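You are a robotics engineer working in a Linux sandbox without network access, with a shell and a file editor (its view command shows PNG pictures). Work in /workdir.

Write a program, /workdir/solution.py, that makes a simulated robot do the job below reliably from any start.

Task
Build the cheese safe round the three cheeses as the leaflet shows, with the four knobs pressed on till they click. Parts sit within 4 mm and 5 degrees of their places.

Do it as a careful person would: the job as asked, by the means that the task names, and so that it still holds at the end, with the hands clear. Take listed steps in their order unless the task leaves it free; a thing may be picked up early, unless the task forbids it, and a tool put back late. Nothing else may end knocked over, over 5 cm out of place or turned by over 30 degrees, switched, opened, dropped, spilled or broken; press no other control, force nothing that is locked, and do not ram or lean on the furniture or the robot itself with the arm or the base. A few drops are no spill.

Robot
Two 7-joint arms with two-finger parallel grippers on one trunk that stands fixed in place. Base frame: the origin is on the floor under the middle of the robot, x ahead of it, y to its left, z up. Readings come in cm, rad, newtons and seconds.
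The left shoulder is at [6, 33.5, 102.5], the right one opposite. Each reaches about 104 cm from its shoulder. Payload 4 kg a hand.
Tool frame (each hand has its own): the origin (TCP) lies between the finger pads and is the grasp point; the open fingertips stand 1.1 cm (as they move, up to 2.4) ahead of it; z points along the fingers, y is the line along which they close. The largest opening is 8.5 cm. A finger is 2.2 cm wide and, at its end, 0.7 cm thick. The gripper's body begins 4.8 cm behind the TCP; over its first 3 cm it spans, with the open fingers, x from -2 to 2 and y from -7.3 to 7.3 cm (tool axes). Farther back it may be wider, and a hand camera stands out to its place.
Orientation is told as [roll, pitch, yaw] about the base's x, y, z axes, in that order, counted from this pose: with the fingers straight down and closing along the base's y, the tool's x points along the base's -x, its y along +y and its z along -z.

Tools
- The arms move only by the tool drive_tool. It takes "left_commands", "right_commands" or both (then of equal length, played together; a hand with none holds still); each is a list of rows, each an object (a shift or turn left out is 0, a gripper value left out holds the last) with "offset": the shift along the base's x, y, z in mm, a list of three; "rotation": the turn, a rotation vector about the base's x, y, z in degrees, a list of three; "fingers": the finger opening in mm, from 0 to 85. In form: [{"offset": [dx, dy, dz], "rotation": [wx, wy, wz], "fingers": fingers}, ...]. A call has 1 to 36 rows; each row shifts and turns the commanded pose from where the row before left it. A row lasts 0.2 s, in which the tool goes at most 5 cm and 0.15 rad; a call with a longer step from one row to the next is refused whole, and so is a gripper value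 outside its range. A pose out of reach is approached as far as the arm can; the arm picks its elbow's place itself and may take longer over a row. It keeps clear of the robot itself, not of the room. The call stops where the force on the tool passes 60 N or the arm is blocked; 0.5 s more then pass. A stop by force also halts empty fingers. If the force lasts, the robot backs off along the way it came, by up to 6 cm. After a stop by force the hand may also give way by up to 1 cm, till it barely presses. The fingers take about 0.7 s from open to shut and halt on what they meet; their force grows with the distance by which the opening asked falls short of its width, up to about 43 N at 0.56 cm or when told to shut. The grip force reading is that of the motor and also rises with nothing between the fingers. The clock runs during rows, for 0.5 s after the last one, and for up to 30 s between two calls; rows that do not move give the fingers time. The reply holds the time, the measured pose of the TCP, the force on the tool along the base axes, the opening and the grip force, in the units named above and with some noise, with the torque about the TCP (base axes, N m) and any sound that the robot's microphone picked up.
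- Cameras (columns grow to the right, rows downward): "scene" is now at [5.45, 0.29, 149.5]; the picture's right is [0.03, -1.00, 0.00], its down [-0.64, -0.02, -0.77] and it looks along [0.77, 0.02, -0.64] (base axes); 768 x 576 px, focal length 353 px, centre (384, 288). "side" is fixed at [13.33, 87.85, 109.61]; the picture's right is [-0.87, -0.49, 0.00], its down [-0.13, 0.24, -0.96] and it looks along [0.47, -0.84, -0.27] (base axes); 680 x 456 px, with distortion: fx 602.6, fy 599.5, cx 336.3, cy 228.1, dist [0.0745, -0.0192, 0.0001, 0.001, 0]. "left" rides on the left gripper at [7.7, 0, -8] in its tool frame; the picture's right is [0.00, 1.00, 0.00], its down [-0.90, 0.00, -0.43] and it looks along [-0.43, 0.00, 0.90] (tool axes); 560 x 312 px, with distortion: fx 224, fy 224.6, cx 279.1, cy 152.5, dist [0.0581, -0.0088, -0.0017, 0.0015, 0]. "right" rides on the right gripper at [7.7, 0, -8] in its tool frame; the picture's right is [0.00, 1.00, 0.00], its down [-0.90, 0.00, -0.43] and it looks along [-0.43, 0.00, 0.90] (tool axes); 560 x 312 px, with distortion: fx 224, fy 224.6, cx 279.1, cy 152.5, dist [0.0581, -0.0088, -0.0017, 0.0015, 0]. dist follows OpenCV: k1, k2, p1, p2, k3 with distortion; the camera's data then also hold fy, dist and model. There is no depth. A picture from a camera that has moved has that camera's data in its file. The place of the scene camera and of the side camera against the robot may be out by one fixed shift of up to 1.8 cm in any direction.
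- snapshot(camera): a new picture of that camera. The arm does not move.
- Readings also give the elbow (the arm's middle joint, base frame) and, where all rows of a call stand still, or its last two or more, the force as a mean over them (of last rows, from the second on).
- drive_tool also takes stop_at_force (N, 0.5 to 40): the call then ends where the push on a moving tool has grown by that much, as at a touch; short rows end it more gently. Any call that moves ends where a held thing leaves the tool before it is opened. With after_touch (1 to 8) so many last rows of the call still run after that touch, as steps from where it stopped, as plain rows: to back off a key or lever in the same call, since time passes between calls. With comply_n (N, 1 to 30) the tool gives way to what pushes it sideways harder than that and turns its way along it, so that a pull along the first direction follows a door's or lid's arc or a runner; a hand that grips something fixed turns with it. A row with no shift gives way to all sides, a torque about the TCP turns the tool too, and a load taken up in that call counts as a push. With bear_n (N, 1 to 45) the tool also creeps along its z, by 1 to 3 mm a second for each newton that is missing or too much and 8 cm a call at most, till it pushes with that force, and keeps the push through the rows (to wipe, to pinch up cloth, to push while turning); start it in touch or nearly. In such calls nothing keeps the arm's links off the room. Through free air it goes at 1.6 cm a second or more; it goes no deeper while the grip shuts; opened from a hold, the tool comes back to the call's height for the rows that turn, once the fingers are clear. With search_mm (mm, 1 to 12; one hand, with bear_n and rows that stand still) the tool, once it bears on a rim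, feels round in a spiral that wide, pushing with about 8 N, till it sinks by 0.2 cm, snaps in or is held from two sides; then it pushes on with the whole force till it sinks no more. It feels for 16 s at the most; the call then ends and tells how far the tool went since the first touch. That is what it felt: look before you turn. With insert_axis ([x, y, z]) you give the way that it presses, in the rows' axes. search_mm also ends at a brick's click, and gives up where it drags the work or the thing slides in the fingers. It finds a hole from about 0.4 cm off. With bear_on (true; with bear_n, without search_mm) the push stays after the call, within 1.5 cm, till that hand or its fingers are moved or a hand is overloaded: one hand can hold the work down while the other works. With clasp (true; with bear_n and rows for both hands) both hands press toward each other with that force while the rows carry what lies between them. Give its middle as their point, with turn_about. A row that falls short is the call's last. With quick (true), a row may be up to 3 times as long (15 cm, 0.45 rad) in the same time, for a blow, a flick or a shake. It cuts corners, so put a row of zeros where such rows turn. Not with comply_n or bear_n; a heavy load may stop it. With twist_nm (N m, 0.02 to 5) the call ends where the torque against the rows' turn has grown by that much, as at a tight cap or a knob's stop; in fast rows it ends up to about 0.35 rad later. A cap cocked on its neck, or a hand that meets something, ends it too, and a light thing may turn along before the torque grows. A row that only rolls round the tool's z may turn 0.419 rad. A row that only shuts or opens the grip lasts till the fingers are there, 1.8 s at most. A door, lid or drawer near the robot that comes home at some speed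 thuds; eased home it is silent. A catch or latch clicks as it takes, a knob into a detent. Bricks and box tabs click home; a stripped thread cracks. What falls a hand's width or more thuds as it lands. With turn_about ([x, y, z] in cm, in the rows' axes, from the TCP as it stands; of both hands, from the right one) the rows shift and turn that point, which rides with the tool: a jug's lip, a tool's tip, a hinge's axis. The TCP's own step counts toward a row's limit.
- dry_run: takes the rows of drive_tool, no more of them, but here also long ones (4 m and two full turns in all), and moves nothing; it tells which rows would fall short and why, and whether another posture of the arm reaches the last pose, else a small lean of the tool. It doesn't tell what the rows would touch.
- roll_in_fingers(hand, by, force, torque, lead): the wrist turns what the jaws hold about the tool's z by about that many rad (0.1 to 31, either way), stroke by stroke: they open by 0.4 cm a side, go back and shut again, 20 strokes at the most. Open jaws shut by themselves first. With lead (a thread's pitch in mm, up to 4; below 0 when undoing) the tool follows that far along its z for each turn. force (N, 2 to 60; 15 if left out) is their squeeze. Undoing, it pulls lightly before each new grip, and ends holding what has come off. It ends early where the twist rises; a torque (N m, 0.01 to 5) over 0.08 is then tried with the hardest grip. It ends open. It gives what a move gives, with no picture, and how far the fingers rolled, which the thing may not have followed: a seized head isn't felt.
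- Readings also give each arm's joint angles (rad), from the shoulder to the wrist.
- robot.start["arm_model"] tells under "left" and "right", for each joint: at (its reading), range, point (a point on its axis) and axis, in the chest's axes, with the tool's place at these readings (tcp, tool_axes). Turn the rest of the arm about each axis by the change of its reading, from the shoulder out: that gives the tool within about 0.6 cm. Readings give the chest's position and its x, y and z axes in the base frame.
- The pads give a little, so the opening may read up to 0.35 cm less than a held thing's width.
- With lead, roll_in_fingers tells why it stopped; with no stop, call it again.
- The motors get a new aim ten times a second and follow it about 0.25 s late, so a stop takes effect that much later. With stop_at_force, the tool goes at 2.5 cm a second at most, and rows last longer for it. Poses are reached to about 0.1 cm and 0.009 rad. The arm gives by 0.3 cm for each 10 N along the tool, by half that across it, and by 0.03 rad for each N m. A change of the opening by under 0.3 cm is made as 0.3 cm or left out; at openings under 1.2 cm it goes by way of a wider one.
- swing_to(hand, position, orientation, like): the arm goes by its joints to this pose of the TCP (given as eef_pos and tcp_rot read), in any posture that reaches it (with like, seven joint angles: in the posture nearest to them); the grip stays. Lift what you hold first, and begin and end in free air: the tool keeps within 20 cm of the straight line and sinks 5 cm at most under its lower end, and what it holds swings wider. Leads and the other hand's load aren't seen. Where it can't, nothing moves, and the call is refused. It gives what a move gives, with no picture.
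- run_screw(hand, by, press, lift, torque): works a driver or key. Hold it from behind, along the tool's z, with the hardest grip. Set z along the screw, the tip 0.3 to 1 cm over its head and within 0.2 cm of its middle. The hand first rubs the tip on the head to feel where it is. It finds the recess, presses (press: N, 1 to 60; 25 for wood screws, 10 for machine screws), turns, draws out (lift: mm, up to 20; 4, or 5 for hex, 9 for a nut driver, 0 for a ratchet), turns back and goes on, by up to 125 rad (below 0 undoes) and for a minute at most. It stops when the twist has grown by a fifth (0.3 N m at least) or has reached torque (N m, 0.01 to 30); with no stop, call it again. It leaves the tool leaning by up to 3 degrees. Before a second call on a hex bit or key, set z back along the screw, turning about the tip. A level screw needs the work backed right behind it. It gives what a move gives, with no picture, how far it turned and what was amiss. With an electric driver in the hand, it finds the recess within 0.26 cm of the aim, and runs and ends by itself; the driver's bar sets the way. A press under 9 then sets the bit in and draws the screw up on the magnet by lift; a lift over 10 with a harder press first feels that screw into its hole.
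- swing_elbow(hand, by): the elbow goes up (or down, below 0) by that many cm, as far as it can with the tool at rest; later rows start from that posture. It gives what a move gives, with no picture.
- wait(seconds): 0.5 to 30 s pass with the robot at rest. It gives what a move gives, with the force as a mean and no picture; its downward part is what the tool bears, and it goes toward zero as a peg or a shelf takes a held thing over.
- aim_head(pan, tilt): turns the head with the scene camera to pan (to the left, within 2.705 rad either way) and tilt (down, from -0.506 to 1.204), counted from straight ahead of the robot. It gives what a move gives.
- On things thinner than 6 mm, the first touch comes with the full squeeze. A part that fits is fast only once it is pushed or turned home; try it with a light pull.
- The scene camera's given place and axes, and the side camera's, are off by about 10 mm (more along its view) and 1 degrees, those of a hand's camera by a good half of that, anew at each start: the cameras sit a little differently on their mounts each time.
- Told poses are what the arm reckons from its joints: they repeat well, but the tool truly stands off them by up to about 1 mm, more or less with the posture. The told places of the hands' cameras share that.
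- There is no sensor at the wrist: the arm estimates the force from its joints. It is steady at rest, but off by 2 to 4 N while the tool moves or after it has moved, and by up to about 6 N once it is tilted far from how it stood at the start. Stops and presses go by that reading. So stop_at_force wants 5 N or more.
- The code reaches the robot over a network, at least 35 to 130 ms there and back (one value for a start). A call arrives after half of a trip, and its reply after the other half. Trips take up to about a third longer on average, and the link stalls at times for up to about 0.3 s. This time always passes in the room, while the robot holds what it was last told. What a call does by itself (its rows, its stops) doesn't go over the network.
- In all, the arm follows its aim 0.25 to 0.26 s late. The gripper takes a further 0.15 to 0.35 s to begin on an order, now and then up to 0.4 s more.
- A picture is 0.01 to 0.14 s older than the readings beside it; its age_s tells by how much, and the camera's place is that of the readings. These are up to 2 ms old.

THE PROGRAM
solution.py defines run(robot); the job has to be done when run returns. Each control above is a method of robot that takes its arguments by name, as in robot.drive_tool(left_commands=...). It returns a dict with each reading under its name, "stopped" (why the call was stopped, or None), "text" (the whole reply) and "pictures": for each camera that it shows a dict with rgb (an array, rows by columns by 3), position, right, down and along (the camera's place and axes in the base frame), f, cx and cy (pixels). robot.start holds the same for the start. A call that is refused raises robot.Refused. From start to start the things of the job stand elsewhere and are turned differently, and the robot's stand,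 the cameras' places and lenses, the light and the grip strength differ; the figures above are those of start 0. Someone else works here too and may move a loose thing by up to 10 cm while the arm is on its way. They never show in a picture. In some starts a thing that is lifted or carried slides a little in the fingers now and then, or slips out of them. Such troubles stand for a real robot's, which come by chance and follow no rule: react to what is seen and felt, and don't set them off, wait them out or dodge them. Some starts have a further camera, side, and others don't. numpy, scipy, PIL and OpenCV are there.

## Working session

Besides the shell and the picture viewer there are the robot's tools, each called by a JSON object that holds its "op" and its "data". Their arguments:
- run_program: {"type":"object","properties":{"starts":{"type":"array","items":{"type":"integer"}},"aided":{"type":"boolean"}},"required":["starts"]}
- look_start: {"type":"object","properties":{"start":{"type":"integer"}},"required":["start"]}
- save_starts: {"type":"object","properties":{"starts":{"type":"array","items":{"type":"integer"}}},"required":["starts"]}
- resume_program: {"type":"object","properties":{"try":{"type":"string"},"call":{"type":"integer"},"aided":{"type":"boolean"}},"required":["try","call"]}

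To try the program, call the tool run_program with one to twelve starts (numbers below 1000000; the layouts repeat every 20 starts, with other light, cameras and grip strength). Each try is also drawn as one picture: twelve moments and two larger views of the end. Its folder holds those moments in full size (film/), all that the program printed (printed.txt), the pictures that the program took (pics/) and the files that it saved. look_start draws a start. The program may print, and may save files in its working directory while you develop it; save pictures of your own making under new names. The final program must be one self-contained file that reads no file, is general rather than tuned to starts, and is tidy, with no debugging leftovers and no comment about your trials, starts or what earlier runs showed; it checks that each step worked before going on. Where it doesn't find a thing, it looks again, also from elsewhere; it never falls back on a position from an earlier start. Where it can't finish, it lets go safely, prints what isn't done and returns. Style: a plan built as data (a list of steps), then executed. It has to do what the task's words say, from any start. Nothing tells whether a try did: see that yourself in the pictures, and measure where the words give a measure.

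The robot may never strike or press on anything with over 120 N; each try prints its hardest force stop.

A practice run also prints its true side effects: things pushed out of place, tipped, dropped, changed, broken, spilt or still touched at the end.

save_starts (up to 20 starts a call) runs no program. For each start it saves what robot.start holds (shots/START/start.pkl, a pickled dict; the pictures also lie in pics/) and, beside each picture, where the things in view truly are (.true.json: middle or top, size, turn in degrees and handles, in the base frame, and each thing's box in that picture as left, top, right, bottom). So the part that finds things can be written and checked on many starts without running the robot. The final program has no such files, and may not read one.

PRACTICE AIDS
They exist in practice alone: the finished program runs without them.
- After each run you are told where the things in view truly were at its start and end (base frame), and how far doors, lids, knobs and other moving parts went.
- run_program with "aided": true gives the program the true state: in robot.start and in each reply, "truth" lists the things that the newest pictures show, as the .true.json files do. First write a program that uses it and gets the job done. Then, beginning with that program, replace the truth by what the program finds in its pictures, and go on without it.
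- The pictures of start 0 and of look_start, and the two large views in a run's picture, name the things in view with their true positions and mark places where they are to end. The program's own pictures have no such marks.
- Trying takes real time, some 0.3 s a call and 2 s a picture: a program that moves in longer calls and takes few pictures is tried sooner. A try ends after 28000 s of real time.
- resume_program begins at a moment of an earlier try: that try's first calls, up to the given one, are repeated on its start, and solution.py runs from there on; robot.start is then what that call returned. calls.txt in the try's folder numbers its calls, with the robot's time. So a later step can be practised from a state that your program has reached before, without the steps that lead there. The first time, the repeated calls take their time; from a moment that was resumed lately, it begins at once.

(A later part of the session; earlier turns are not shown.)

```bash
cd /workdir; cat dev/src/e_arm.py dev/src/g_plan.py dev/hooks.py dev/build.py
```

```text
# ---------------------------------------------------------------- moving

DOWN = turn(x=180)          # fingers down, with the hand's camera on the far side
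TOLD_ZERO = turn(y=180)     # the tool's axes where its orientation reads zero
HOME_JOINTS = [0, 0.3, 0, 1.5, 0, 1.35, 0]
WIDE = 8.5
LEG = 9                     # rows between two looks at the elbow


class Trouble(Exception):
    """Something did not work, and may be tried again."""


def hand_pose(position, heading=0.0, lean=0.0):
    """Fingers down, the camera toward the heading, and the camera's side raised by the lean."""
    return shift(*position) @ turn(z=heading) @ turn(y=-lean) @ DOWN


def heading_of(pose):
    return yaw_of(pose @ DOWN)


class Link:
    """The robot and its newest readings."""

    def __init__(self, robot):
        self.robot, self.readings = robot, robot.start
        self.clicks = 0

    def call(self, tool, **arguments):
        try:
            self.readings = getattr(self.robot, tool)(**arguments)
        except self.robot.Refused as refusal:
            raise Trouble(f"{tool} was refused: {refusal}")
        self.clicks += any(sound in str(self.readings.get("heard")) for sound in ("snap", "click"))
        return self.readings

    def picture(self, camera):
        self.call("wait", seconds=0.5)
        return self.robot.snapshot(camera=camera)["pictures"][camera]


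class Arm:
    def __init__(self, link, side):
        self.link, self.side = link, side
        self.outward = 1 if side == "left" else -1
        self.mount = None       # how its camera truly sits, once that is measured
        self.grip = None        # the opening and the force with which the fingers took what they hold
        model = link.robot.start["arm_model"][side]
        shoulder, elbow, wrist = np.array(model["point"])[[1, 3, 5]]
        self.shoulder = shoulder + link.readings["chest position"]
        self.upper, self.fore = np.linalg.norm(elbow - shoulder), np.linalg.norm(wrist - elbow)
        self.tool_length = np.linalg.norm(model["tcp"] - wrist)
        self.home = hand_pose(self.shoulder + (32, 8.5 * self.outward, 5.5))

    def reading(self, name):
        return self.link.readings[f"{self.side}_{name}"]

    @property
    def pose(self):
        pose = shift(*self.reading("eef_pos"))
        pose[:3, :3] = Rotation.from_euler("xyz", self.reading("tcp_rot")).as_matrix()
        return pose @ TOLD_ZERO

    def posture(self, pose):
        """The wrist and the elbow at its highest, counted from the shoulder, with the tool at this pose."""
        wrist = pose[:3, 3] - self.tool_length * pose[:3, 2] - self.shoulder
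        span = np.linalg.norm(wrist)
        to_elbow = min(self.upper, (span ** 2 + self.upper ** 2 - self.fore ** 2) / (2 * span))
        upward = unit(np.cross(wrist, np.cross((0, 0, 1), wrist)))
        return wrist, to_elbow * unit(wrist) + np.sqrt(self.upper ** 2 - to_elbow ** 2) * upward

    def slack(self, pose):
        """How far inside the arm's limits a pose lies, in about cm; below 0 it is out of reach."""
        wrist, elbow = self.posture(pose)
        span = np.linalg.norm(wrist)
        stretch = min(self.upper + self.fore - 1.3 - span, span - 26.5)
        if stretch < 0:
            return stretch
        bend = np.degrees(np.arccos(np.clip(unit(wrist - elbow) @ pose[:3, 2], -1, 1)))
        twist = heading_of(pose) - np.degrees(np.arctan2(wrist[1], wrist[0]))
        return min(stretch, (114 - bend) / 4, (bend - 10) / 4, (155 - abs(twist)) / 8, (170 - abs(heading_of(pose))) / 8)

    def sticks_out(self, pose):
        """How far the wrist stands out to the side, where a wall may be, beyond both the tool and a safe span."""
        wrist = self.posture(pose)[0]
        return self.outward * wrist[1] - max(20, self.outward * (pose[1, 3] - self.shoulder[1]) + 1)

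    def within_reach(self, pose):
        """The pose, drawn level toward the middle of the arm's range as far as it has to be."""
        way = (pose[:3, 3] - self.shoulder) * (1, 1, 0)
        inward = -unit(way) * np.sign(np.linalg.norm(way) - 45)
        tries = [shift(*inward * 0.5 * k) @ pose for k in range(50)]
        return next((p for p in tries if self.slack(p) >= 0), pose)

    def drive(self, rows, **options):
        """Runs the rows, and tells why they were stopped, if they were."""
        for first in range(0, len(rows), 36):
            reply = self.link.call("drive_tool", **{f"{self.side}_commands": rows[first:first + 36]}, **options)
            self.check_grip()
            if reply["stopped"]:
                return reply["stopped"]
        return None

    def check_grip(self):
        """A light grip's force is noisy, so only several low readings count as a loss."""
        if not self.grip:
            return
        width, force = self.grip
        for _ in range(4):
            if self.reading("width") > width - 0.3 and self.reading("grip_force") > 0.25 * force:
                return
            self.link.call("wait", seconds=0.5)
        self.grip = None
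        raise Trouble(f"the {self.side} hand lost its part")

    def rows(self, start, goal, pace):
        """A straight line on which the camera never swings round past the robot's side."""
        swing = heading_of(goal) - heading_of(start)
        tilt = rotation_vector(turn(z=-swing) @ goal @ inverse(start))
        way = goal[:3, 3] - start[:3, 3]
        count = int(max(np.linalg.norm(way) / pace, (abs(swing) + np.linalg.norm(tilt)) / min(8, 5 * pace))) + 1
        turns = [turn(z=swing * k / count) @ turn(*tilt * k / count) for k in range(count + 1)]
        return [{"offset": list(10 * way / count), "rotation": list(rotation_vector(b @ a.T))}
                for a, b in zip(turns, turns[1:])]

    def follow(self, goals, pace=4.0, **options):
        path = [self.pose, *goals]
        return self.drive([row for a, b in zip(path, path[1:]) for row in self.rows(a, b, pace)], **options)

    def go(self, goal, pace=4.0):
        """A straight move through free air. A stop for a part that is in fact still held doesn't end it."""
        for _ in range(10):
            rows = self.rows(self.pose, goal, pace)
            stopped = self.drive(rows[:LEG])
            if stopped and "held thing" not in stopped:
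                break
            if pace > 2:
                self.raise_elbow()
            if not stopped and len(rows) <= LEG:
                break
        miss = np.linalg.norm((goal - self.pose)[:3, 3])
        if stopped or miss > 1.2:
            raise Trouble(f"the {self.side} arm fell {miss:.1f} cm short ({stopped or 'out of reach'})")

    def raise_elbow(self):
        """Left to itself, the elbow drifts out to the side, where a wall may be."""
        off = self.posture(self.pose)[1] + self.shoulder - self.reading("elbow")
        if np.linalg.norm(off) > 10 and off[2] > 1:
            self.link.call("swing_elbow", hand=self.side, by=float(off[2]))

    def rise(self, height):
        """Straight up to the height, from whatever pose."""
        way = height - self.pose[2, 3]
        if way > 0:
            count = int(way / 3) + 1
            self.drive([{"offset": [0, 0, 10 * way / count]}] * count)

    def untwist(self):
        """An upper arm that has passed the upright may leave the shoulder turned round, with no room to move."""
        if abs(np.array(self.reading("joint angles"))[[0, 2]]).max() > 1.9:
            self.swing_home()

    def travel(self, goal, height):
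        """Up to the height, across and down."""
        self.untwist()
        start = self.pose
        if apart(start, goal) > 1.5 or abs(heading_of(goal) - heading_of(start)) > 8:
            if start[2, 3] < height - 0.3:
                self.go(self.within_reach(at_level(start, height)))
            if goal[2, 3] < height - 0.3:
                self.go(self.within_reach(at_level(goal, height)))
        self.go(goal)

    def settle(self, goal, point, tolerance=0.035):
        """Works off what friction in the joints leaves, till a point of the tool's is over its place."""
        for attempt in range(7):
            error = apply(goal, point) - apply(self.pose, point)
            tilt = rotation_vector(goal @ inverse(self.pose))
            if np.linalg.norm(error[:2]) < tolerance * (1 + attempt / 6) and np.linalg.norm(tilt) < 0.6:
                return
            tilt *= np.linalg.norm(tilt) > 0.3 and attempt < 3 or np.linalg.norm(tilt) >= 0.6
            error -= np.cross(np.radians(tilt), self.pose[:3, :3] @ point)
            self.drive([{"offset": list(10 * (0.9 if attempt == 0 else 0.6) * error), "rotation": list(0.8 * tilt)}])

    def feel(self, goals, force=8.0, pace=0.15):
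        """Creeps through the goals, and tells whether something stopped the tool."""
        return bool(self.follow(goals, pace, stop_at_force=force))

    def sink(self, goal, pace, force=8.0):
        """Feels its way down, on past stops that prove to be nothing, and tells how far it fell short."""
        for _ in range(3):
            before = self.pose[2, 3]
            if not self.feel([goal], force, pace) or self.pose[2, 3] < goal[2, 3] + 0.3 or before - self.pose[2, 3] < 0.1:
                break
        return self.pose[2, 3] - goal[2, 3]

    def fingers(self, opening):
        self.grip = None
        self.drive([{"fingers": 10 * float(np.clip(opening, 0, WIDE))}])

    def squeeze(self, opening):
        """Closes to the opening, and tells the mean force of the grip."""
        self.fingers(opening)
        return np.mean([self.link.call("wait", seconds=0.5)[f"{self.side}_grip_force"] for _ in range(3)])

    def take(self, width, give):
        """Shuts the fingers on something of about this width, and tells whether it is there."""
        force = self.squeeze(0)
        if abs(self.reading("width") - width) < give:
            self.grip = self.reading("width"), force
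        return bool(self.grip)

    def take_softly(self, width, enough):
        """Closes a hair farther each time till the pads press hard enough; jaws that stall would bite."""
        opening = width - 0.075
        for attempt in range(20):
            force = self.squeeze(opening)
            if force > enough * (1 - 0.02 * attempt):
                self.grip = self.reading("width"), force
                break
            self.fingers(width + 0.7)
            opening -= 0.01 if force > 0.25 else 0.02
        return bool(self.grip)

    def swing_home(self):
        self.rise(self.home[2, 3] - 3)
        self.link.call("swing_to", hand=self.side, position=list(self.home[:3, 3]), like=HOME_JOINTS,
                       orientation=list(Rotation.from_matrix((self.home @ TOLD_ZERO)[:3, :3]).as_euler("xyz")))

    def looking_at(self, point, heading, lean, distance):
        """The pose that shows a point in the middle of the picture, under the fingertips."""
        pose = hand_pose(point, heading, lean)
        return self.within_reach(pose @ shift(*-(np.array([7.7, 0, -8]) + distance * unit(np.array([-0.33, 0, 1])))))

    def view(self):
        picture = self.link.picture(self.side)
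        self.check_grip()
        return View(picture, self.mount, [(finger_shape(self.reading("width")), self.pose)])


# ---------------------------------------------------------------- the plan

ATTEMPTS = 6


@dataclass(frozen=True)
class Step:
    what: str
    action: callable
    arguments: tuple = ()


def seat(kind, x, y, z, yaw=0.0):
    return kind, shift(x, y, z) @ turn(z=yaw)


def each(verb, action, *names):
    return [Step(f"{verb} the {name}", action, (name,)) for name in names]


POST_FOOT = FLOOR_HEIGHT - TENON
ROOF_FOOT = POST_FOOT + POST_TOP
KNOB_FOOT = ROOF_FOOT + ROOF_THICKNESS + 0.1

# Where the leaflet shows each part, in the floor's frame.
SEATS = {"back left post": seat(POST, 7.2, 7.2, POST_FOOT, 0),
         "back right post": seat(POST, 7.2, -7.2, POST_FOOT, -90),
         "front left post": seat(POST, -7.2, 7.2, POST_FOOT, 90),
         "front right post": seat(POST, -7.2, -7.2, POST_FOOT, 180),
         "camembert": seat(CAMEMBERT, 2.4, 2.8, FLOOR_HEIGHT),
         "blue cheese wedge": seat(WEDGE, 2.4, -3.4, FLOOR_HEIGHT),
         "gouda block": seat(GOUDA, -3.4, 0, FLOOR_HEIGHT, -90),
         "left panel": seat(PANEL, 0, 7.2, FLOOR_HEIGHT, 90),
         "back panel": seat(PANEL, 7.2, 0, FLOOR_HEIGHT),
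         "right panel": seat(PANEL, 0, -7.2, FLOOR_HEIGHT, 90),
         "roof": seat(ROOF, 0, 0, ROOF_FOOT),
         "door": seat(DOOR, -7.2, 0, FLOOR_HEIGHT),
         "back left knob": seat(KNOB, 7.8, 7.8, KNOB_FOOT),
         "back right knob": seat(KNOB, 7.8, -7.8, KNOB_FOOT),
         "front left knob": seat(KNOB, -7.8, 7.8, KNOB_FOOT),
         "front right knob": seat(KNOB, -7.8, -7.8, KNOB_FOOT)}

PLAN = [
    Step("move the arms aside", Job.get_ready),
    Step("find the floor", Job.find_floor),
    Step("bring the floor within reach", Job.draw_floor_near),
    Step("calibrate the left camera", Job.calibrate_camera, ("left",)),
    Step("calibrate the right camera", Job.calibrate_camera, ("right",)),
    Step("find the posts, panels, door and knobs", Job.take_stock, ("right",)),
    Step("note where the rack is", Job.note_rack),
    *each("stand", Job.build_in, "back left post", "back right post", "front left post", "front right post"),
    Step("find the cheeses and the roof", Job.take_stock, ("left",)),
    *each("set down", Job.build_in, "camembert", "blue cheese wedge", "gouda block"),
    *each("check", Job.build_in, "camembert", "blue cheese wedge"),
    *each("slide in", Job.build_in, "left panel", "back panel", "right panel"),
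    *each("put on", Job.build_in, "roof"),
    *each("slide in", Job.build_in, "door"),
    *each("press on", Job.fasten, "back left knob", "back right knob", "front left knob", "front right knob"),
    Step("take the hands clear", Job.use, (None,)),
]


def carry_out(job, step):
    """Tries a step till it works. Returns the last trouble if it never does."""
    last = None
    for _ in range(ATTEMPTS):
        try:
            if last:
                job.recover()
            step.action(job, *step.arguments)
            return None
        except Trouble as trouble:
            last = trouble
    return last


def run(robot):
    job = Job(robot)
    for number, step in enumerate(PLAN):
        trouble = carry_out(job, step)
        if trouble:
            carry_out(job, Step("let go safely", Job.give_up))
            print(f"Stopped: {trouble}. Not done: " + "; ".join(s.what for s in PLAN[number:]))
            return
    print("The cheese safe is built.")


# ======== development hooks (not part of the final program)
import pickle, time, traceback, functools, inspect as _insp
_LOG=open('log.txt','w'); _SN=[]; _ST={'n':0,'step':'','truth':None,'job':None,'t0':time.time()}
np.set_printoptions(precision=2,suppress=True,linewidth=200)
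def log(*a): print(*a,file=_LOG,flush=True)
def tilt_of(pose): return np.degrees(np.arccos(np.clip(abs(pose[2, 2]), 0, 1)))
def ps(T): return '(%.2f %.2f %.2f y%.1f t%.1f)'%(*T[:3,3],yaw_of(T),tilt_of(T))
def six(T): return '[%.2f %.2f %.2f | %.1f %.1f %.1f]'%(*T[:3,3],*rotation_vector(T))
_call=Link.call
def _c(self,tool,**a):
    r=_call(self,tool,**a); _ST['n']+=1
    if 'truth' in r: _ST['truth']=r['truth']
    for h,sg in(('left',1),('right',-1)):
        if sg*r[h+'_elbow'][1]>max(59,_ST.get('el'+h,0)+1): log('    ELBOW #%d'%_ST['n'],tool,r[h+'_elbow'],r[h+'_eef_pos'],np.degrees(r[h+'_tcp_rot']).round(),np.round(r[h+'_joint angles'],1))
        _ST['el'+h]=max(_ST.get('el'+h,0),sg*r[h+'_elbow'][1])
    extra={k:v for k,v in r.items() if k not in self.robot.start and 'allow a turn' not in k and 'mean force' not in k and k!='truth'}
    h=a.get('hand') or ('left' if 'left_commands' in a else 'right')
    rows=a.get(h+'_commands',[])
    if r['stopped'] or extra or tool in('swing_elbow','swing_to') or (tool=='drive_tool' and 'click' in _ST['step'] and r[h+'_force'][2]>6) or 'stop_at_force' in a or 'bear_n' in a or 0:
        log('    #%d'%_ST['n'],'t%.0f'%r['clock'],h[0],{k:v for k,v in a.items() if 'commands' not in k} or rows[0].get('fingers',''),r[h+'_eef_pos'],'F',r[h+'_force'],'w',r[h+'_width'],r[h+'_grip_force'],str(r['stopped'] or '')[:150],str(extra or '')[:260])
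    return r
Link.call=_c
def _p(self,camera):
    self.call('wait',seconds=0.5); r=self.robot.snapshot(camera=camera); _ST['n']+=1
    p=r['pictures'][camera]; q=dict(p); job=_ST['job']
    q.update(cam=camera,name=_ST['step'],truth=r.get('truth'),last={k:v for k,v in self.readings.items() if k not in('pictures','truth','text')},
             mount=job.arms[camera].mount if camera in job.arms else None,floor=job.floor,rack=job.rack,call=_ST['n'],
             loose=[(x.kind.name,x.pose) for x in job.loose],built=[(x.kind.name,x.pose) for x in job.built.values()])
    _SN.append(q); _ST['pic']=len(_SN)-1
    if r.get('truth'): _ST['truth']=r['truth']
    return p
Link.picture=_p
_fit=fit
def fit(*a,**k):
    s=_fit(*a,**k); _ST.setdefault('fits',[]).append(s); return s
def _wrap(cls,name,after):
    f=getattr(cls,name)
    @functools.wraps(f)
    def g(self,*a,**k):
        _ST['fits']=[]; r=f(self,*a,**k); after(self,r,*a,**k); return r
    setattr(cls,name,g)
def _sup(): return ' '.join('%.2f'%s.support for s in sorted(_ST['fits'],key=lambda s:-s.support)[:5])
def _tr(name): return [(t['centre'],t['yaw'],t['tilt']) for t in (_ST['truth'] or []) if name in t['name']]
def _caller(): return [f.function for f in _insp.stack(0) if f.function in('recognise','approach','inspect','straddle','lower','survey')][:1]
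_wrap(Job,'recognise',lambda s,r,view,kind,*a,**k: log('  p%d'%_ST['pic'],'recognise',kind.name,['%.0f,%.0f:%.2f'%(*x.pose[:2,3],x.support) for x in r]))
_wrap(Job,'take_stock',lambda s,r,side,*a: log('  stock',[x.kind.name+ps(x.kind.handle(x.pose))[:-6] for x in s.loose if x.kind.hand==side]))
def _part(s,r,view,part):
    c=_caller()
    if c==['approach']: log('  p%d'%_ST['pic'],'near',part.kind.name,*([six(inverse(part.kind.handle(part.pose))@part.kind.handle(r[0].pose)),'%.2f'%r[0].support,ps(r[0].pose)] if r else ['NONE',_sup()]))
    if c==['inspect']: log('  p%d'%_ST['pic'],'inspect',*([six(inverse(part.kind.handle(part.pose))@part.kind.handle(r[0].pose)),'%.2f'%r[0].support] if r else ['NONE',_sup()]))
_wrap(Job,'see_part',_part)
_bf=best_fit
def best_fit(views,shape,poses,*a):
    r=_bf(views,shape,poses,*a)
    if len(views)>1: log('  p%d'%_ST['pic'],'twoview' if _caller()!=['survey'] else 'hypo',six(inverse(a[1])@r.pose@inverse(poses[0])@a[1] if a[1:] else inverse(poses[0])@r.pose),'%.2f'%r.support,ps(r.pose),*(['last %.2f'%_fit(views[-1:],shape,r.pose,a[0]/3).support] if a[1:] else []))
    return r
_wrap(Job,'see_safe',lambda s,r,*a,**k: log('  p%d'%_ST['pic'],'safe',bool(r),ps(s.floor),_sup(),_tr('floor')))
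def _held(s,r,views):
    _SN[-1]['held']=(s.kind.name,s.in_hand,r); _SN[-1]['grasp']=(s.as_taken,_caller())
    pads=shift(z=pad_reach(s.kind.width)-s.kind.bite)
    log('  p%d'%_ST['pic'],'held',six(inverse(pads)@r@inverse(s.in_hand)@pads),'%.2f'%_ST['fits'][0].support,'%.2f'%max(x.support for x in _ST['fits']),*(['2VIEWS'] if len(views)>1 else []),*(['entered'] if _caller()==['lower'] else []))
_wrap(Grasp,'seen_in',_held)
def _side(s,r,view,tool):
    _SN[-1]['side']=(s.kind.name,s.in_hand,r,tool,s.as_taken); b=best(_ST['fits']); pads=tool@s.pads
    log('  p%d'%_ST['pic'],'side',six(inverse(pads)@b.pose@inverse(tool@s.in_hand)@pads),_sup(),'->',six(inverse(s.pads)@r@inverse(s.as_taken)@s.pads))
_wrap(Grasp,'seen_from_side',_side)
_wrap(Job,'in_grooves',lambda s,r,g: log('  p%d'%_ST['pic'],'grooves',r,six(inverse(s.floor@g.seat)@s.arms['right'].pose@g.in_hand)))
_wrap(Job,'survey',lambda s,r,k: log('  p%d'%_ST['pic'],'SURVEY',[({UPTURNED_KNOB:'upturned',LYING_KNOB:'lying',KNOB:'upright'}.get(p.kind),ps(p.pose)) for p in s.loose[-1:]],_tr('knob')))
_wrap(Job,'put_down',lambda s,r,g,place,**k: log('  PUTDOWN',ps(place)))
_wrap(Job,'see_rack',lambda s,r,v: log('  p%d'%_ST['pic'],'rack',ps(s.rack),_sup()))
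_wrap(Job,'pull_floor',lambda s,r,way: log('  pulled',way,ps(s.floor)))
_wrap(Job,'choose',lambda s,r,*a: log('  choose',ps(r.part.pose),'pick h%.0f lean %.0f pitch %.0f -> h%.0f cost %.1f '%(heading_of(r.tool),tilt_of(r.grip),r.pitch,heading_of(s.floor@r.seat@r.grip),r.cost)+r.purpose))
def _slip(s,r,g,arm):
    log('  SLIP',g.name,'tool',ps(arm.pose),'picked',ps(g.part.pose)); s.link.picture(arm.side); log('  TRUTH',_tr(g.part.kind.name))
_wrap(Job,'note_slip',_slip)
_wrap(Job,'hints',lambda s,r,*a: log('  p%d'%_ST['pic'],'hints',['%s %.0f,%.0f:%.2f'%(k.name,*x.pose[:2,3],x.support) for k,x in r[:14]]))
_sq=Arm.squeeze
def _q(self,o):
    f=_sq(self,o); log('    squeeze #%d %.3f -> w %.2f F %.1f'%(_ST['n'],o,self.reading('width'),f),self.reading('eef_pos')); return f
Arm.squeeze=_q
_set=Arm.settle
def _s(self,goal,point,*a):
    n=_ST['n']; _set(self,goal,point,*a); _ST['n']-n>4 and log('    settle',_ST['n']-n,(apply(self.pose,point)-apply(goal,point)),'J',np.round(self.reading('joint angles'),1))
Arm.settle=_s
_cal=calibrate
def calibrate(*a):
    r=_cal(*a); log('  calibrate',six(r[0]),ps(r[1]),'%.3f'%r[2]); return r
_init=Job.__init__
_STATES=[]
def _i(self,robot):
    st=_ST.get('resume')
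    if st: robot.start['arm_model']=st['model']
    _init(self,robot); _ST['job']=self
    if st:
        K={k.name:k for k in PARTS}; _ST['n']=st['n']; self.floor=st['floor']
        self.loose=[Part(K[n],T) for n,T in st['loose']]; self.built={n:Part(SEATS[n][0],T) for n,T in st['built'].items()}
        self.loose=[p for p in self.loose if p.kind.name not in _ST.get('forget',())]
        for h in self.arms: self.arms[h].mount=st['mount'][h]
        self.vacant=dict(st.get('vacant') or _ST.get('vacant',{})); self.knob_fell=st.get('fell',False); self.rack=st.get('rack',_ST.get('rack'))
        for p in self.loose: p.unsure=p.kind is KNOB and (self.knob_fell or _ST.get('unsure',False))
        PLAN[:]=PLAN[[s.what for s in PLAN].index(st['what']):]
Job.__init__=_i
def _step(st):
    def act(job,*a):
        _STATES.append(dict(what=st.what,n=_ST['n'],vacant=dict(job.vacant),rack=job.rack,fell=job.knob_fell,floor=job.floor,loose=[(x.kind.name,x.pose) for x in job.loose],built={n:x.pose for n,x in job.built.items()},mount={h:a.mount for h,a in job.arms.items()},model=job.link.robot.start['arm_model']))
        _ST['step']=st.what; log('== %s  (call %d, %.0f s real)'%(st.what,_ST['n'],time.time()-_ST['t0']))
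        try: return getattr(Job,st.action.__name__)(job,*a)
        except Trouble as e: log('  TROUBLE',repr(e)); raise
    return Step(st.what,act,st.arguments)
PLAN=[_step(s) for s in PLAN]
_run=run
def run(robot):
    try: _run(robot)
    except Exception as e: log(traceback.format_exc()); print('EXC',repr(e),_ST['step'])
    finally: pickle.dump(_SN,open('snaps.pkl','wb')); pickle.dump(_STATES,open('states.pkl','wb')); log('elbows',_ST.get('elleft'),_ST.get('elright'),'calls',_ST['n'],'real %.0f'%(time.time()-_ST['t0']))
"""build.py [final] [resume RUN STEP] [extra.py ...]"""
import glob,sys,pickle,base64
args=sys.argv[1:]
s='\n\n'.join(open(f).read().strip('\n')+'\n' for f in sorted(glob.glob('/workdir/dev/src/*.py')))
if 'final' not in args:
    s+=open('/workdir/dev/hooks.py').read()
    if 'resume' in args:
        k=args.index('resume'); run,step=args[k+1:k+3]; del args[k:k+3]
        folder=sorted(glob.glob(f'/workdir/runs/{run}*'))[0]
        st=[x for x in pickle.load(open(folder+'/states.pkl','rb')) if step in x['what']][0]
        print(folder.split('/')[-1],'call',st['n'],st['what'])
        s+='\n_ST["resume"]=pickle.loads(__import__("base64").b64decode(%r))\n'%base64.b64encode(pickle.dumps(st))
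    for f in args: s+='\n'+open(f).read()
open('/workdir/solution.py','w').write(s); compile(s,'solution.py','exec'); print(len(s.splitlines()),'lines')
```

```bash
cd /workdir; sed -n 1,400p dev/src/f_job.py
```

```text
# ---------------------------------------------------------------- keeping track of things

CLEAR = TABLE + 17.5        # nothing of the job stands higher
SAFE_SEEN = 0.55            # the support that the safe needs, as many straight edges resemble it


def aligned(pose, like, period):
    """Of the poses that look the same, the one turned most nearly like another."""
    off = yaw_of(pose) - yaw_of(like)
    return pose @ turn(z=(wrap(off, period) if period else 0) - off)


def shows_hole(view, place):
    """Whether a knob that stands about there has a dark hole in its top."""
    pose = fit([view], UPTURNED_KNOB.shape, place, UPTURNED_KNOB.doubt).pose
    top = at_height(np.r_[[(0, 0)], circle(0.8, count=8)], KNOB.shape.height)
    middle, *rim = sample(view.tones, view.project(apply(pose, top))[None])[0, :, 2]
    return middle < np.median(rim) - 0.55


def attitude_of(views, place):
    """Which way up a knob is, and its sighting. It may roll a little from one view to the next."""
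    disc = np.concatenate([circle(radius, count=int(30 * radius)) for radius in np.arange(0.1, 2, 0.2)])
    points = apply(place, at_height(disc, 1))
    brass = np.mean([view.likeness("brass", points[None])[0] for view in views], 0)
    place = shift(*np.average(points, 0, brass ** 4 + 1e-6)[:2], place[2, 3])
    upturned = np.mean([shows_hole(view, place) for view in views]) > 0.5
    options = [(kind, [fit([view], kind.shape, place @ attitude, kind.doubt * (1, 1, 0, 1, 1, 0.5)) for view in views])
               for kind in ([UPTURNED_KNOB] if upturned else [KNOB, LYING_KNOB]) for attitude in kind.attitudes()]
    kind, sightings = max(options, key=lambda option: sum(seen.support for seen in option[1]))
    return kind, best_fit(views, kind.shape, [best(sightings).pose], kind.doubt * (1, 1, 2, 1, 1, 1))


@dataclass(eq=False)
class Part:
    kind: Kind
    pose: np.ndarray        # in the base frame while it is loose, in the floor's once it is built in
    ground: float = TRAY    # the height of what it stands on while it is loose
    barred: tuple = ()      # headings at which the fingers met something beside it
    unsure: bool = False    # whether it may be lying otherwise than its kind says


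class Workplace:
    """The arms, and what their cameras have shown of the safe and the parts."""

    def __init__(self, robot):
        self.link = Link(robot)
        self.arms = {side: Arm(self.link, side) for side in ("left", "right")}
        self.floor = self.rack = None
        self.loose = []
        self.built = {}         # by the name of the seat
        self.knob_fell = False
        self.rounds = 0         # of looking, so that each is from other sides than the last

    def bodies(self, without=()):
        """The (shape, pose) pairs of all known parts but the floor."""
        return ([(p.kind.shape, p.pose) for p in self.loose if p not in without] +
                [(p.kind.shape, self.floor @ p.pose) for p in self.built.values() if p not in without])

    def missing(self, kind):
        return kind.count - sum(p.kind.name == kind.name for p in [*self.loose, *self.built.values()])

    def is_free(self, tool, opening, margin, without=()):
        """Whether the hand can be there without meeting a part, the rack or the table."""
        points = apply(tool, hand_points(opening))
        obstacles = self.bodies(without) + [(RACK, self.rack)] * (self.rack is not None and RACK not in without)
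        return points[:, 2].min() > TABLE + 0.1 and not any(
            shape.holds(apply(inverse(pose), points[points[:, 2] < pose[2, 3] + shape.height + 1]), margin)
            for shape, pose in obstacles if apart(pose, tool) < 30)

    def use(self, side):
        """Sends the other arm home, out of the way."""
        for arm in self.arms.values():
            if arm.side != side and apart(arm.pose, arm.home) > 2:
                arm.travel(arm.home, CLEAR + 5)
        return self.arms.get(side)

    # ---- in one view

    def see_part(self, view, part):
        """A close search for a part, round where it is thought to be."""
        guess = at_level(part.kind.handle(part.pose), part.ground)
        attitudes = [turn(z=yaw_of(guess))] if part.kind.fallen else None
        found = detect(view, part.kind, guess[:3, 3], 1.8, 1, part.kind.around(guess), attitudes)
        return [Sighting(aligned(seen.pose, guess, part.kind.period), seen.support)
                for seen in found if seen.support > part.kind.evidence]

    def recognise(self, view, kind, centre, radius):
        """Sightings of parts of a kind near the centre, other than the known ones."""
        view = view.among(self.bodies())
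        return [seen for rough in detect(view, kind, (*centre[:2], TRAY), radius, kind.count) if rough.support > 0.3
                for seen in self.see_part(view, Part(kind, rough.pose))]

    def see_safe(self, view, radius=0.0):
        """Brings the floor's pose up to date from a view, and returns the sighting if there is one."""
        frame = [p for p in self.built.values() if p.kind in (POST, ROOF)]
        shape = Assembly([(FLOOR.shape, np.eye(4))] + [(p.kind.shape, p.pose) for p in frame])
        view = view.among(self.bodies(frame))
        starts = [self.floor]
        for height in (0, -1.3, 1.3) if view.rough else (0,) if radius else ():
            starts += search(view, shape, self.floor[:3, 3] + (0, 0, height), radius,
                             FLOOR.attitudes(yaw_of(self.floor)), 5)
        seen = best_fit([view], shape, starts, [0.4, 0.4, 0.8 if view.rough else 0.03, 0, 0, 1.5])
        if seen.support > (SEEN if view.rough else SAFE_SEEN):
            self.floor = at_level(seen.pose, TABLE)
            return seen
        return None

    def note_rack(self):
        """The rack lies under the row of posts, with the panes behind it."""
        posts = np.array([p.pose[:2, 3] for p in self.loose if p.kind is POST])
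        panes = np.array([p.pose[:2, 3] for p in self.loose if p.kind is PANEL])
        across = np.linalg.svd(posts - posts.mean(0))[2][1]
        back = across * np.sign(across @ (panes.mean(0) - posts.mean(0)))
        self.rack = shift(*posts.mean(0), TRAY) @ turn(z=np.degrees(np.arctan2(back[1], back[0])))

    def see_rack(self, view):
        """Brings the pose of the rack, which may slide with its tray, up to date from a view."""
        starts = [self.rack] + search(view, RACK, self.rack[:3, 3], 2.5, [turn(z=yaw_of(self.rack))], 3)
        seen = best_fit([view], RACK, starts, [0.4, 0.4, 0, 0, 0, 1.5])
        if seen.support > SAFE_SEEN:
            self.rack = seen.pose

    def hints(self, kinds):
        """The (kind, sighting) pairs in which the head's camera sees parts of these kinds, the likeliest first."""
        view = View(self.link.picture("scene"))
        found = [(kind, seen) for kind in kinds
                 for seen in detect(view, kind, (60, 0, TABLE if kind is FLOOR else TRAY), 60, kind.count + 1)]
        return [(kind, seen) for kind, seen in sorted(found, key=lambda hint: -hint[1].support) if seen.support > 0.3]

    def room_in_front(self):
        """How far the head's camera sees bare table in front of the floor."""
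        self.use(None)
        view = View(self.link.picture("scene"))
        found = detect(view, FLOOR, self.floor[:3, 3], 5)
        if not found:
            raise Trouble("the head's camera does not show the floor")
        ways = np.arange(1.5, 25, 0.5)
        strips = np.dstack(np.meshgrid(-9.5 - ways, np.linspace(-10, 10, 11), 0, indexing="ij"))
        tones = sample(view.tones, view.project(apply(aligned(found[0].pose, self.floor, FLOOR.period), strips)))
        warmth, light = tones[..., :2].sum(2), tones[..., 2] - np.median(tones[:4, :, 2])
        other = (warmth < 0.12) | (light < -0.6) | (warmth < np.median(warmth[:4]) - 0.14) & (light < -0.15)
        return min(ways[other.any(1)], default=ways[-1])

    # ---- from several sides

    def views_of(self, arm, point, distance, lowest=CLEAR + 2, lean=10):
        """Views of a point from above, from several sides in turn."""
        self.rounds += 1
        for heading in np.array([-75, 0, 70]) + 15 * np.sin(2.0 * self.rounds):
            pose = arm.looking_at(point, heading * arm.outward, lean, distance)
            pose = at_level(pose, max(pose[2, 3], lowest if self.is_free(pose, WIDE, 2) else CLEAR + 2))
            if arm.slack(pose) >= 0:
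                arm.travel(pose, CLEAR + 3)
                yield arm.view()

    def lookouts(self, arm, places):
        """Views of the places from high up, then of the rest of the table."""
        sweep = [shift(x, arm.outward * y, TABLE) for y in (5, 35) for x in (42, 62)]
        visited = []
        for place in itertools.chain(places, sweep):
            if all(apart(place, other) > 6 for other in visited):
                visited.append(place)
                for view in self.views_of(arm, (*place[:2, 3], max(place[2, 3], TRAY + 3)), 31):
                    yield view, place

    def find_floor(self):
        self.use(None)
        places = [seen.pose for _, seen in self.hints([FLOOR])] if self.floor is None else [self.floor]
        for view, place in self.lookouts(self.arms["right"], places):
            known, self.floor = self.floor, shift(*place[:3, 3]) if self.floor is None else self.floor
            if self.see_safe(view, 20):
                return
            self.floor = known
        raise Trouble("the floor was not found")

    def calibrate_camera(self, side):
        arm = self.use(side)
        views, poses = [], []
        for heading, lean in ((-100, 0), (-50, 20), (0, 0), (10, 30), (60, -10), (110, 10)):
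            middle = apply(self.floor, (0, 0, FLOOR_HEIGHT))
            arm.travel(arm.looking_at(middle, -heading * arm.outward, lean, 23), CLEAR + 1)
            view = arm.view()
            seen = self.see_safe(view, 12)
            if not seen:
                continue
            if apart(shift(*middle), self.floor) > 3:
                views, poses = [], []
            views.append(view)
            poses.append(fit([view], FLOOR.shape, seen.pose, [1, 1, 1, 1, 1, 2]).pose)
        if len(views) < 4:
            raise Trouble("the floor was not seen from enough sides")
        mount, floor, unexplained = calibrate(views, FLOOR.shape, poses)
        if unexplained > 0.15:
            raise Trouble("the views of the floor disagree")
        arm.mount, self.floor = mount, at_level(floor, TABLE)

    def agreement(self, views, kind, pose):
        """How well the two best views bear out a sighting; 0 unless both do."""
        guess = at_level(kind.handle(pose), TRAY)
        again = [judge(view.among(self.bodies()), kind, guess) for view in views]
        supports = sorted(seen.support for seen in again if apart(kind.handle(seen.pose), guess) < 0.9)[-2:]
        return sum(supports) if len(supports) == 2 and supports[0] > kind.evidence else 0

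    def unclaimed(self, kind, pose):
        """Whether a sighting could be of a part that is still missing."""
        return self.missing(kind) and not overlaps(kind.shape, pose, self.bodies())

    def follow_up(self, leads):
        """The places of the (kind, sighting) pairs that still need a look, the likeliest first, as the list grows."""
        followed = []
        for _ in range(8):
            fresh = [(kind, seen) for kind, seen in leads if self.unclaimed(kind, seen.pose)
                     and all(apart(seen.pose, other) > 6 for other in followed)]
            if fresh:
                kind, seen = max(fresh, key=lambda lead: lead[1].support)
                followed.append(seen.pose)
                yield kind.handle(seen.pose)

    def take_stock(self, side, places=()):
        """Finds all loose parts of one hand's afresh."""
        self.use(None)
        self.loose = [p for p in self.loose if p.kind.hand != side]
        kinds = [kind for kind in PARTS if kind.hand == side and self.missing(kind)]
        leads = [(kind, seen) for kind, seen in self.hints(kinds) if apart(seen.pose, self.floor) > 14]
        near = [seen.pose[:3, 3] for _, seen in leads if apart(seen.pose, leads[0][1].pose) < 28]
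        middle = [shift(*(np.min(near, 0) + np.max(near, 0)) / 2)] if near else []
        views, rough = [], len(leads)
        for view, place in self.lookouts(self.arms[side], itertools.chain(places, middle, self.follow_up(leads))):
            views.append(view)
            for kind in filter(self.missing, kinds):
                leads += [(kind, seen) for seen in self.recognise(view, kind, place[:3, 3], 24)]
                ranked = [Sighting(seen.pose, self.agreement(views[-3:], kind, seen.pose))
                          for other, seen in leads[rough:] if other is kind and self.unclaimed(kind, seen.pose)]
                for seen in sorted(ranked, key=lambda s: -s.support):
                    if seen.support and self.unclaimed(kind, seen.pose):
                        self.loose.append(Part(kind, seen.pose, unsure=kind is KNOB and self.knob_fell))
            if not any(self.missing(kind) for kind in kinds):
                return
        raise Trouble("not found: " + ", ".join(kind.name for kind in kinds if self.missing(kind)))

    def survey(self, knob):
        """Finds out from close by which way up a knob has come to rest. One that isn't there is forgotten."""
        arm, place = self.use(KNOB.hand), shift(*knob.pose[:2, 3], knob.ground)
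        arm.fingers(WIDE)
        views = [view.among(self.bodies([knob])) for view in self.views_of(arm, apply(place, (0, 0, 1)), 17, TRAY, -15)]
        self.loose.remove(knob)
        kind, seen = attitude_of(views, place)
        if seen.support > SEEN:
            self.loose.append(Part(kind, seen.pose, knob.ground))


# ---------------------------------------------------------------- building

TIP_UP = 72     # a fallen knob that is turned so far settles on its next face


@dataclass
class Grasp:
    name: str               # of the seat that the part is taken for
    part: Part
    grip: np.ndarray        # the tool in the part's frame
    seat: np.ndarray        # where the part is to go, in the floor's frame
    purpose: str = "seat"   # or for a knob, which then goes to a free place first: "tip up" or "move"
    pitch: float = 0.0      # how far the hand leans off a thin part's plane to reach it
    cost: float = 0.0
    in_hand: np.ndarray = None  # the part in the tool's frame, once it is held
    as_taken: np.ndarray = None

    @property
    def kind(self):
        return self.part.kind

    @property
    def tool(self):
        """The tool as it takes the part, which it draws upright."""
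        return self.kind.handle(self.part.pose) @ turn(y=self.pitch) @ shift(z=-self.kind.hold) @ self.grip

    @property
    def pads(self):
        """The middle of the pads' hold, in the tool's frame."""
        return shift(z=pad_reach(self.kind.width) - self.kind.bite)

    def seen_in(self, views):
        """The held part's pose in the tool's frame, as the hand's own views show it; it may have slid."""
        kind, turns = self.kind, self.kind.period > 0
        down = -views[-1].fingers[0][1][2, :3]
        drops = (0,) if kind.soft else np.arange(0, kind.reach_over - 0.3, 0.35)
        slid = [shift(*drop * down) @ shift(way) @ self.as_taken for drop in drops for way in (0, 0.4, -0.4, 0.8, -0.8)]
        spread = [0.2, 0.04, 0 if kind.soft else 0.12, 0.3, 1.0 * turns, 0.3 * turns]
        views = [view.from_hand() for view in views]
        still, *others = [fit(views, kind.shape, pose, spread, self.pads) for pose in [self.in_hand] + slid]
        seen = best(others) if best(others).support > still.support + 0.05 else still
        if np.linalg.norm((seen.pose - self.as_taken)[:3, 3]) > 2:     # held by its very top, it may lean
            seen = best_fit(views, kind.shape, [seen.pose], [0.2, 0.1, 0.12, 4, 4, 1], self.pads)
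        return seen.pose if seen.support > 0.3 else self.in_hand

    def seen_from_side(self, view, tool):
        """The same for a pane, from a view of its face. It may also have swung when a corner of it caught.

        What is within the error of the other arm's camera does not count as a change.
        """
        pads, pane = tool @ self.pads, tool @ self.in_hand
        starts = [pads @ turn(y=angle) @ shift(way) @ inverse(pads) @ shift(z=-drop) @ pane
                  for angle in range(-40, 41, 5) for way in (0, 1.2, -1.2) for drop in (0, 0.7)]
        seen = best_fit([view], self.kind.face, starts, [0.8, 0.05, 0.6, 0, 3, 0], pads)
        if seen.support < SEEN:
            return self.in_hand
        change = inverse(pads) @ seen.pose @ inverse(pane) @ pads
        along_it, down, swing = change[0, 3], change[2, 3], rotation_vector(change)[1]
        change = shift(along_it * (abs(along_it) > 0.4), 0, down * (abs(down) > 0.3))
        change = change @ turn(y=swing * (abs(swing) > 1.5))
        return self.pads @ change @ inverse(self.pads) @ self.in_hand

    def has_moved_to(self, in_hand):
        return np.linalg.norm((in_hand - self.in_hand)[:3, 3]) > 0.35


class Job(Workplace):
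    def __init__(self, robot):
        super().__init__(robot)
        self.held = None        # a grasp
        self.vacant = {}        # by name of a kind: where the first part of it was taken from
        self.clicks_before = 0  # as the newest part came to the safe

    def get_ready(self):
        for arm in sorted(self.arms.values(), key=lambda arm: -arm.outward * arm.pose[1, 3]):
            arm.swing_home()
            arm.fingers(WIDE)
        self.link.call("aim_head", pan=0.0, tilt=0.95)

    # ---- bringing the floor within reach

    def is_handy(self, floor, most_lean):
        """Whether the arms reach every seat on a floor that stands there."""
        def reaches(kind, seat, grip):
            low, arm = floor @ seat @ grip, self.arms[kind.hand]
            return min(arm.slack(low), arm.slack(at_level(low, CLEAR - 1.5 + grip[2, 3]))) >= 1

        return all(any(reaches(kind, seat, kind.grip(heading, lean))
                       for lean in LEANS if lean <= most_lean for heading in kind.headings)
                   for kind, seat in SEATS.values())

    def draw_floor_near(self):
        """Slides the bare floor toward the robot as long as the arms can't work over it and there is room."""
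        for _ in range(4):
            if self.built or self.is_handy(self.floor, 20):
                return
            ways = np.arange(0, self.room_in_front() - 2, 0.5)
            if len(ways) < 3:
                return
            self.pull_floor(next((way for way in ways if self.is_handy(self.floor @ shift(-way), 15)), ways[-1]))

    def pull_floor(self, way):
        """Pulls with two fingertips behind the floor, if it is still there, and looks where it has got to."""
        arm, start = self.arms["right"], self.floor
        tips = [start @ hand_pose((11.3, 0, 1.3), 0, lean) @ shift(z=-pad_reach(WIDE)) for lean in range(15, 50, 5)]
        behind = next((pose for pose in tips if arm.slack(shift(z=4) @ pose) > 0), tips[-1])
        arm.fingers(WIDE)
        arm.travel(shift(z=4) @ behind, CLEAR)
        if not arm.feel([behind], 12, 0.5):
            arm.feel([start @ shift(-way - 0.9) @ inverse(start) @ behind], 25, 0.5)
        arm.go(start @ shift(0.6, 0, 4) @ inverse(start) @ arm.pose)
        self.floor = start @ shift(-way)
        arm.travel(arm.looking_at(self.floor[:3, 3], 0, 10, 28), CLEAR)
        if not self.see_safe(arm.view(), 12):
            self.find_floor()

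    # ---- taking a part

    def carry_height(self, grip):
        """The least height of the tool at which a part clears all others."""
        tallest = max([TABLE + 15] + [pose[2, 3] + shape.height for shape, pose in self.bodies()])
        return tallest + 0.8 + grip[2, 3]

    def reach(self, grasp, leaving):
        """The arm's slack on the way down to where a grasp leaves its part."""
        arm = self.arms[grasp.kind.hand]
        return min(arm.slack(leaving), arm.slack(at_level(leaving, max(leaving[2, 3], self.carry_height(grasp.grip)))))

    def workable(self, ideas):
        """Of some grasps, those that the arm reaches at both ends without meeting anything, the best first.

        Only to move a knob may the fingers come to rest on the rack.
        """
        options = []
        for grasp in ideas:
            part, kind, arm = grasp.part, grasp.kind, self.arms[grasp.kind.hand]
            taking, leaving = grasp.tool, self.floor @ grasp.seat @ grasp.grip
            slack = min(arm.slack(taking), arm.slack(shift(z=max(kind.stands, 3)) @ taking), self.reach(grasp, leaving))
            if slack >= 0:
                cost = (grasp.cost + 2 * max(0, 2 - slack) + abs(heading_of(leaving) - heading_of(taking)) / 400
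                        + 10 * max(0, arm.sticks_out(taking), arm.sticks_out(leaving))
                        + 6 * sum(np.cos(np.radians(heading_of(taking) - np.array(part.barred))) ** 2))
                options += [(cost, grasp, 0.4, []), (cost + 25, grasp, 0.15, [])]
                options += [(cost + 50, grasp, 0.15, [RACK])] * (grasp.purpose == "move")
        for cost, grasp, margin, ignored in sorted(options, key=lambda option: option[0]):
            part, kind = grasp.part, grasp.kind
            if (self.is_free(grasp.tool, kind.width + kind.play, margin, [part, *ignored])
```

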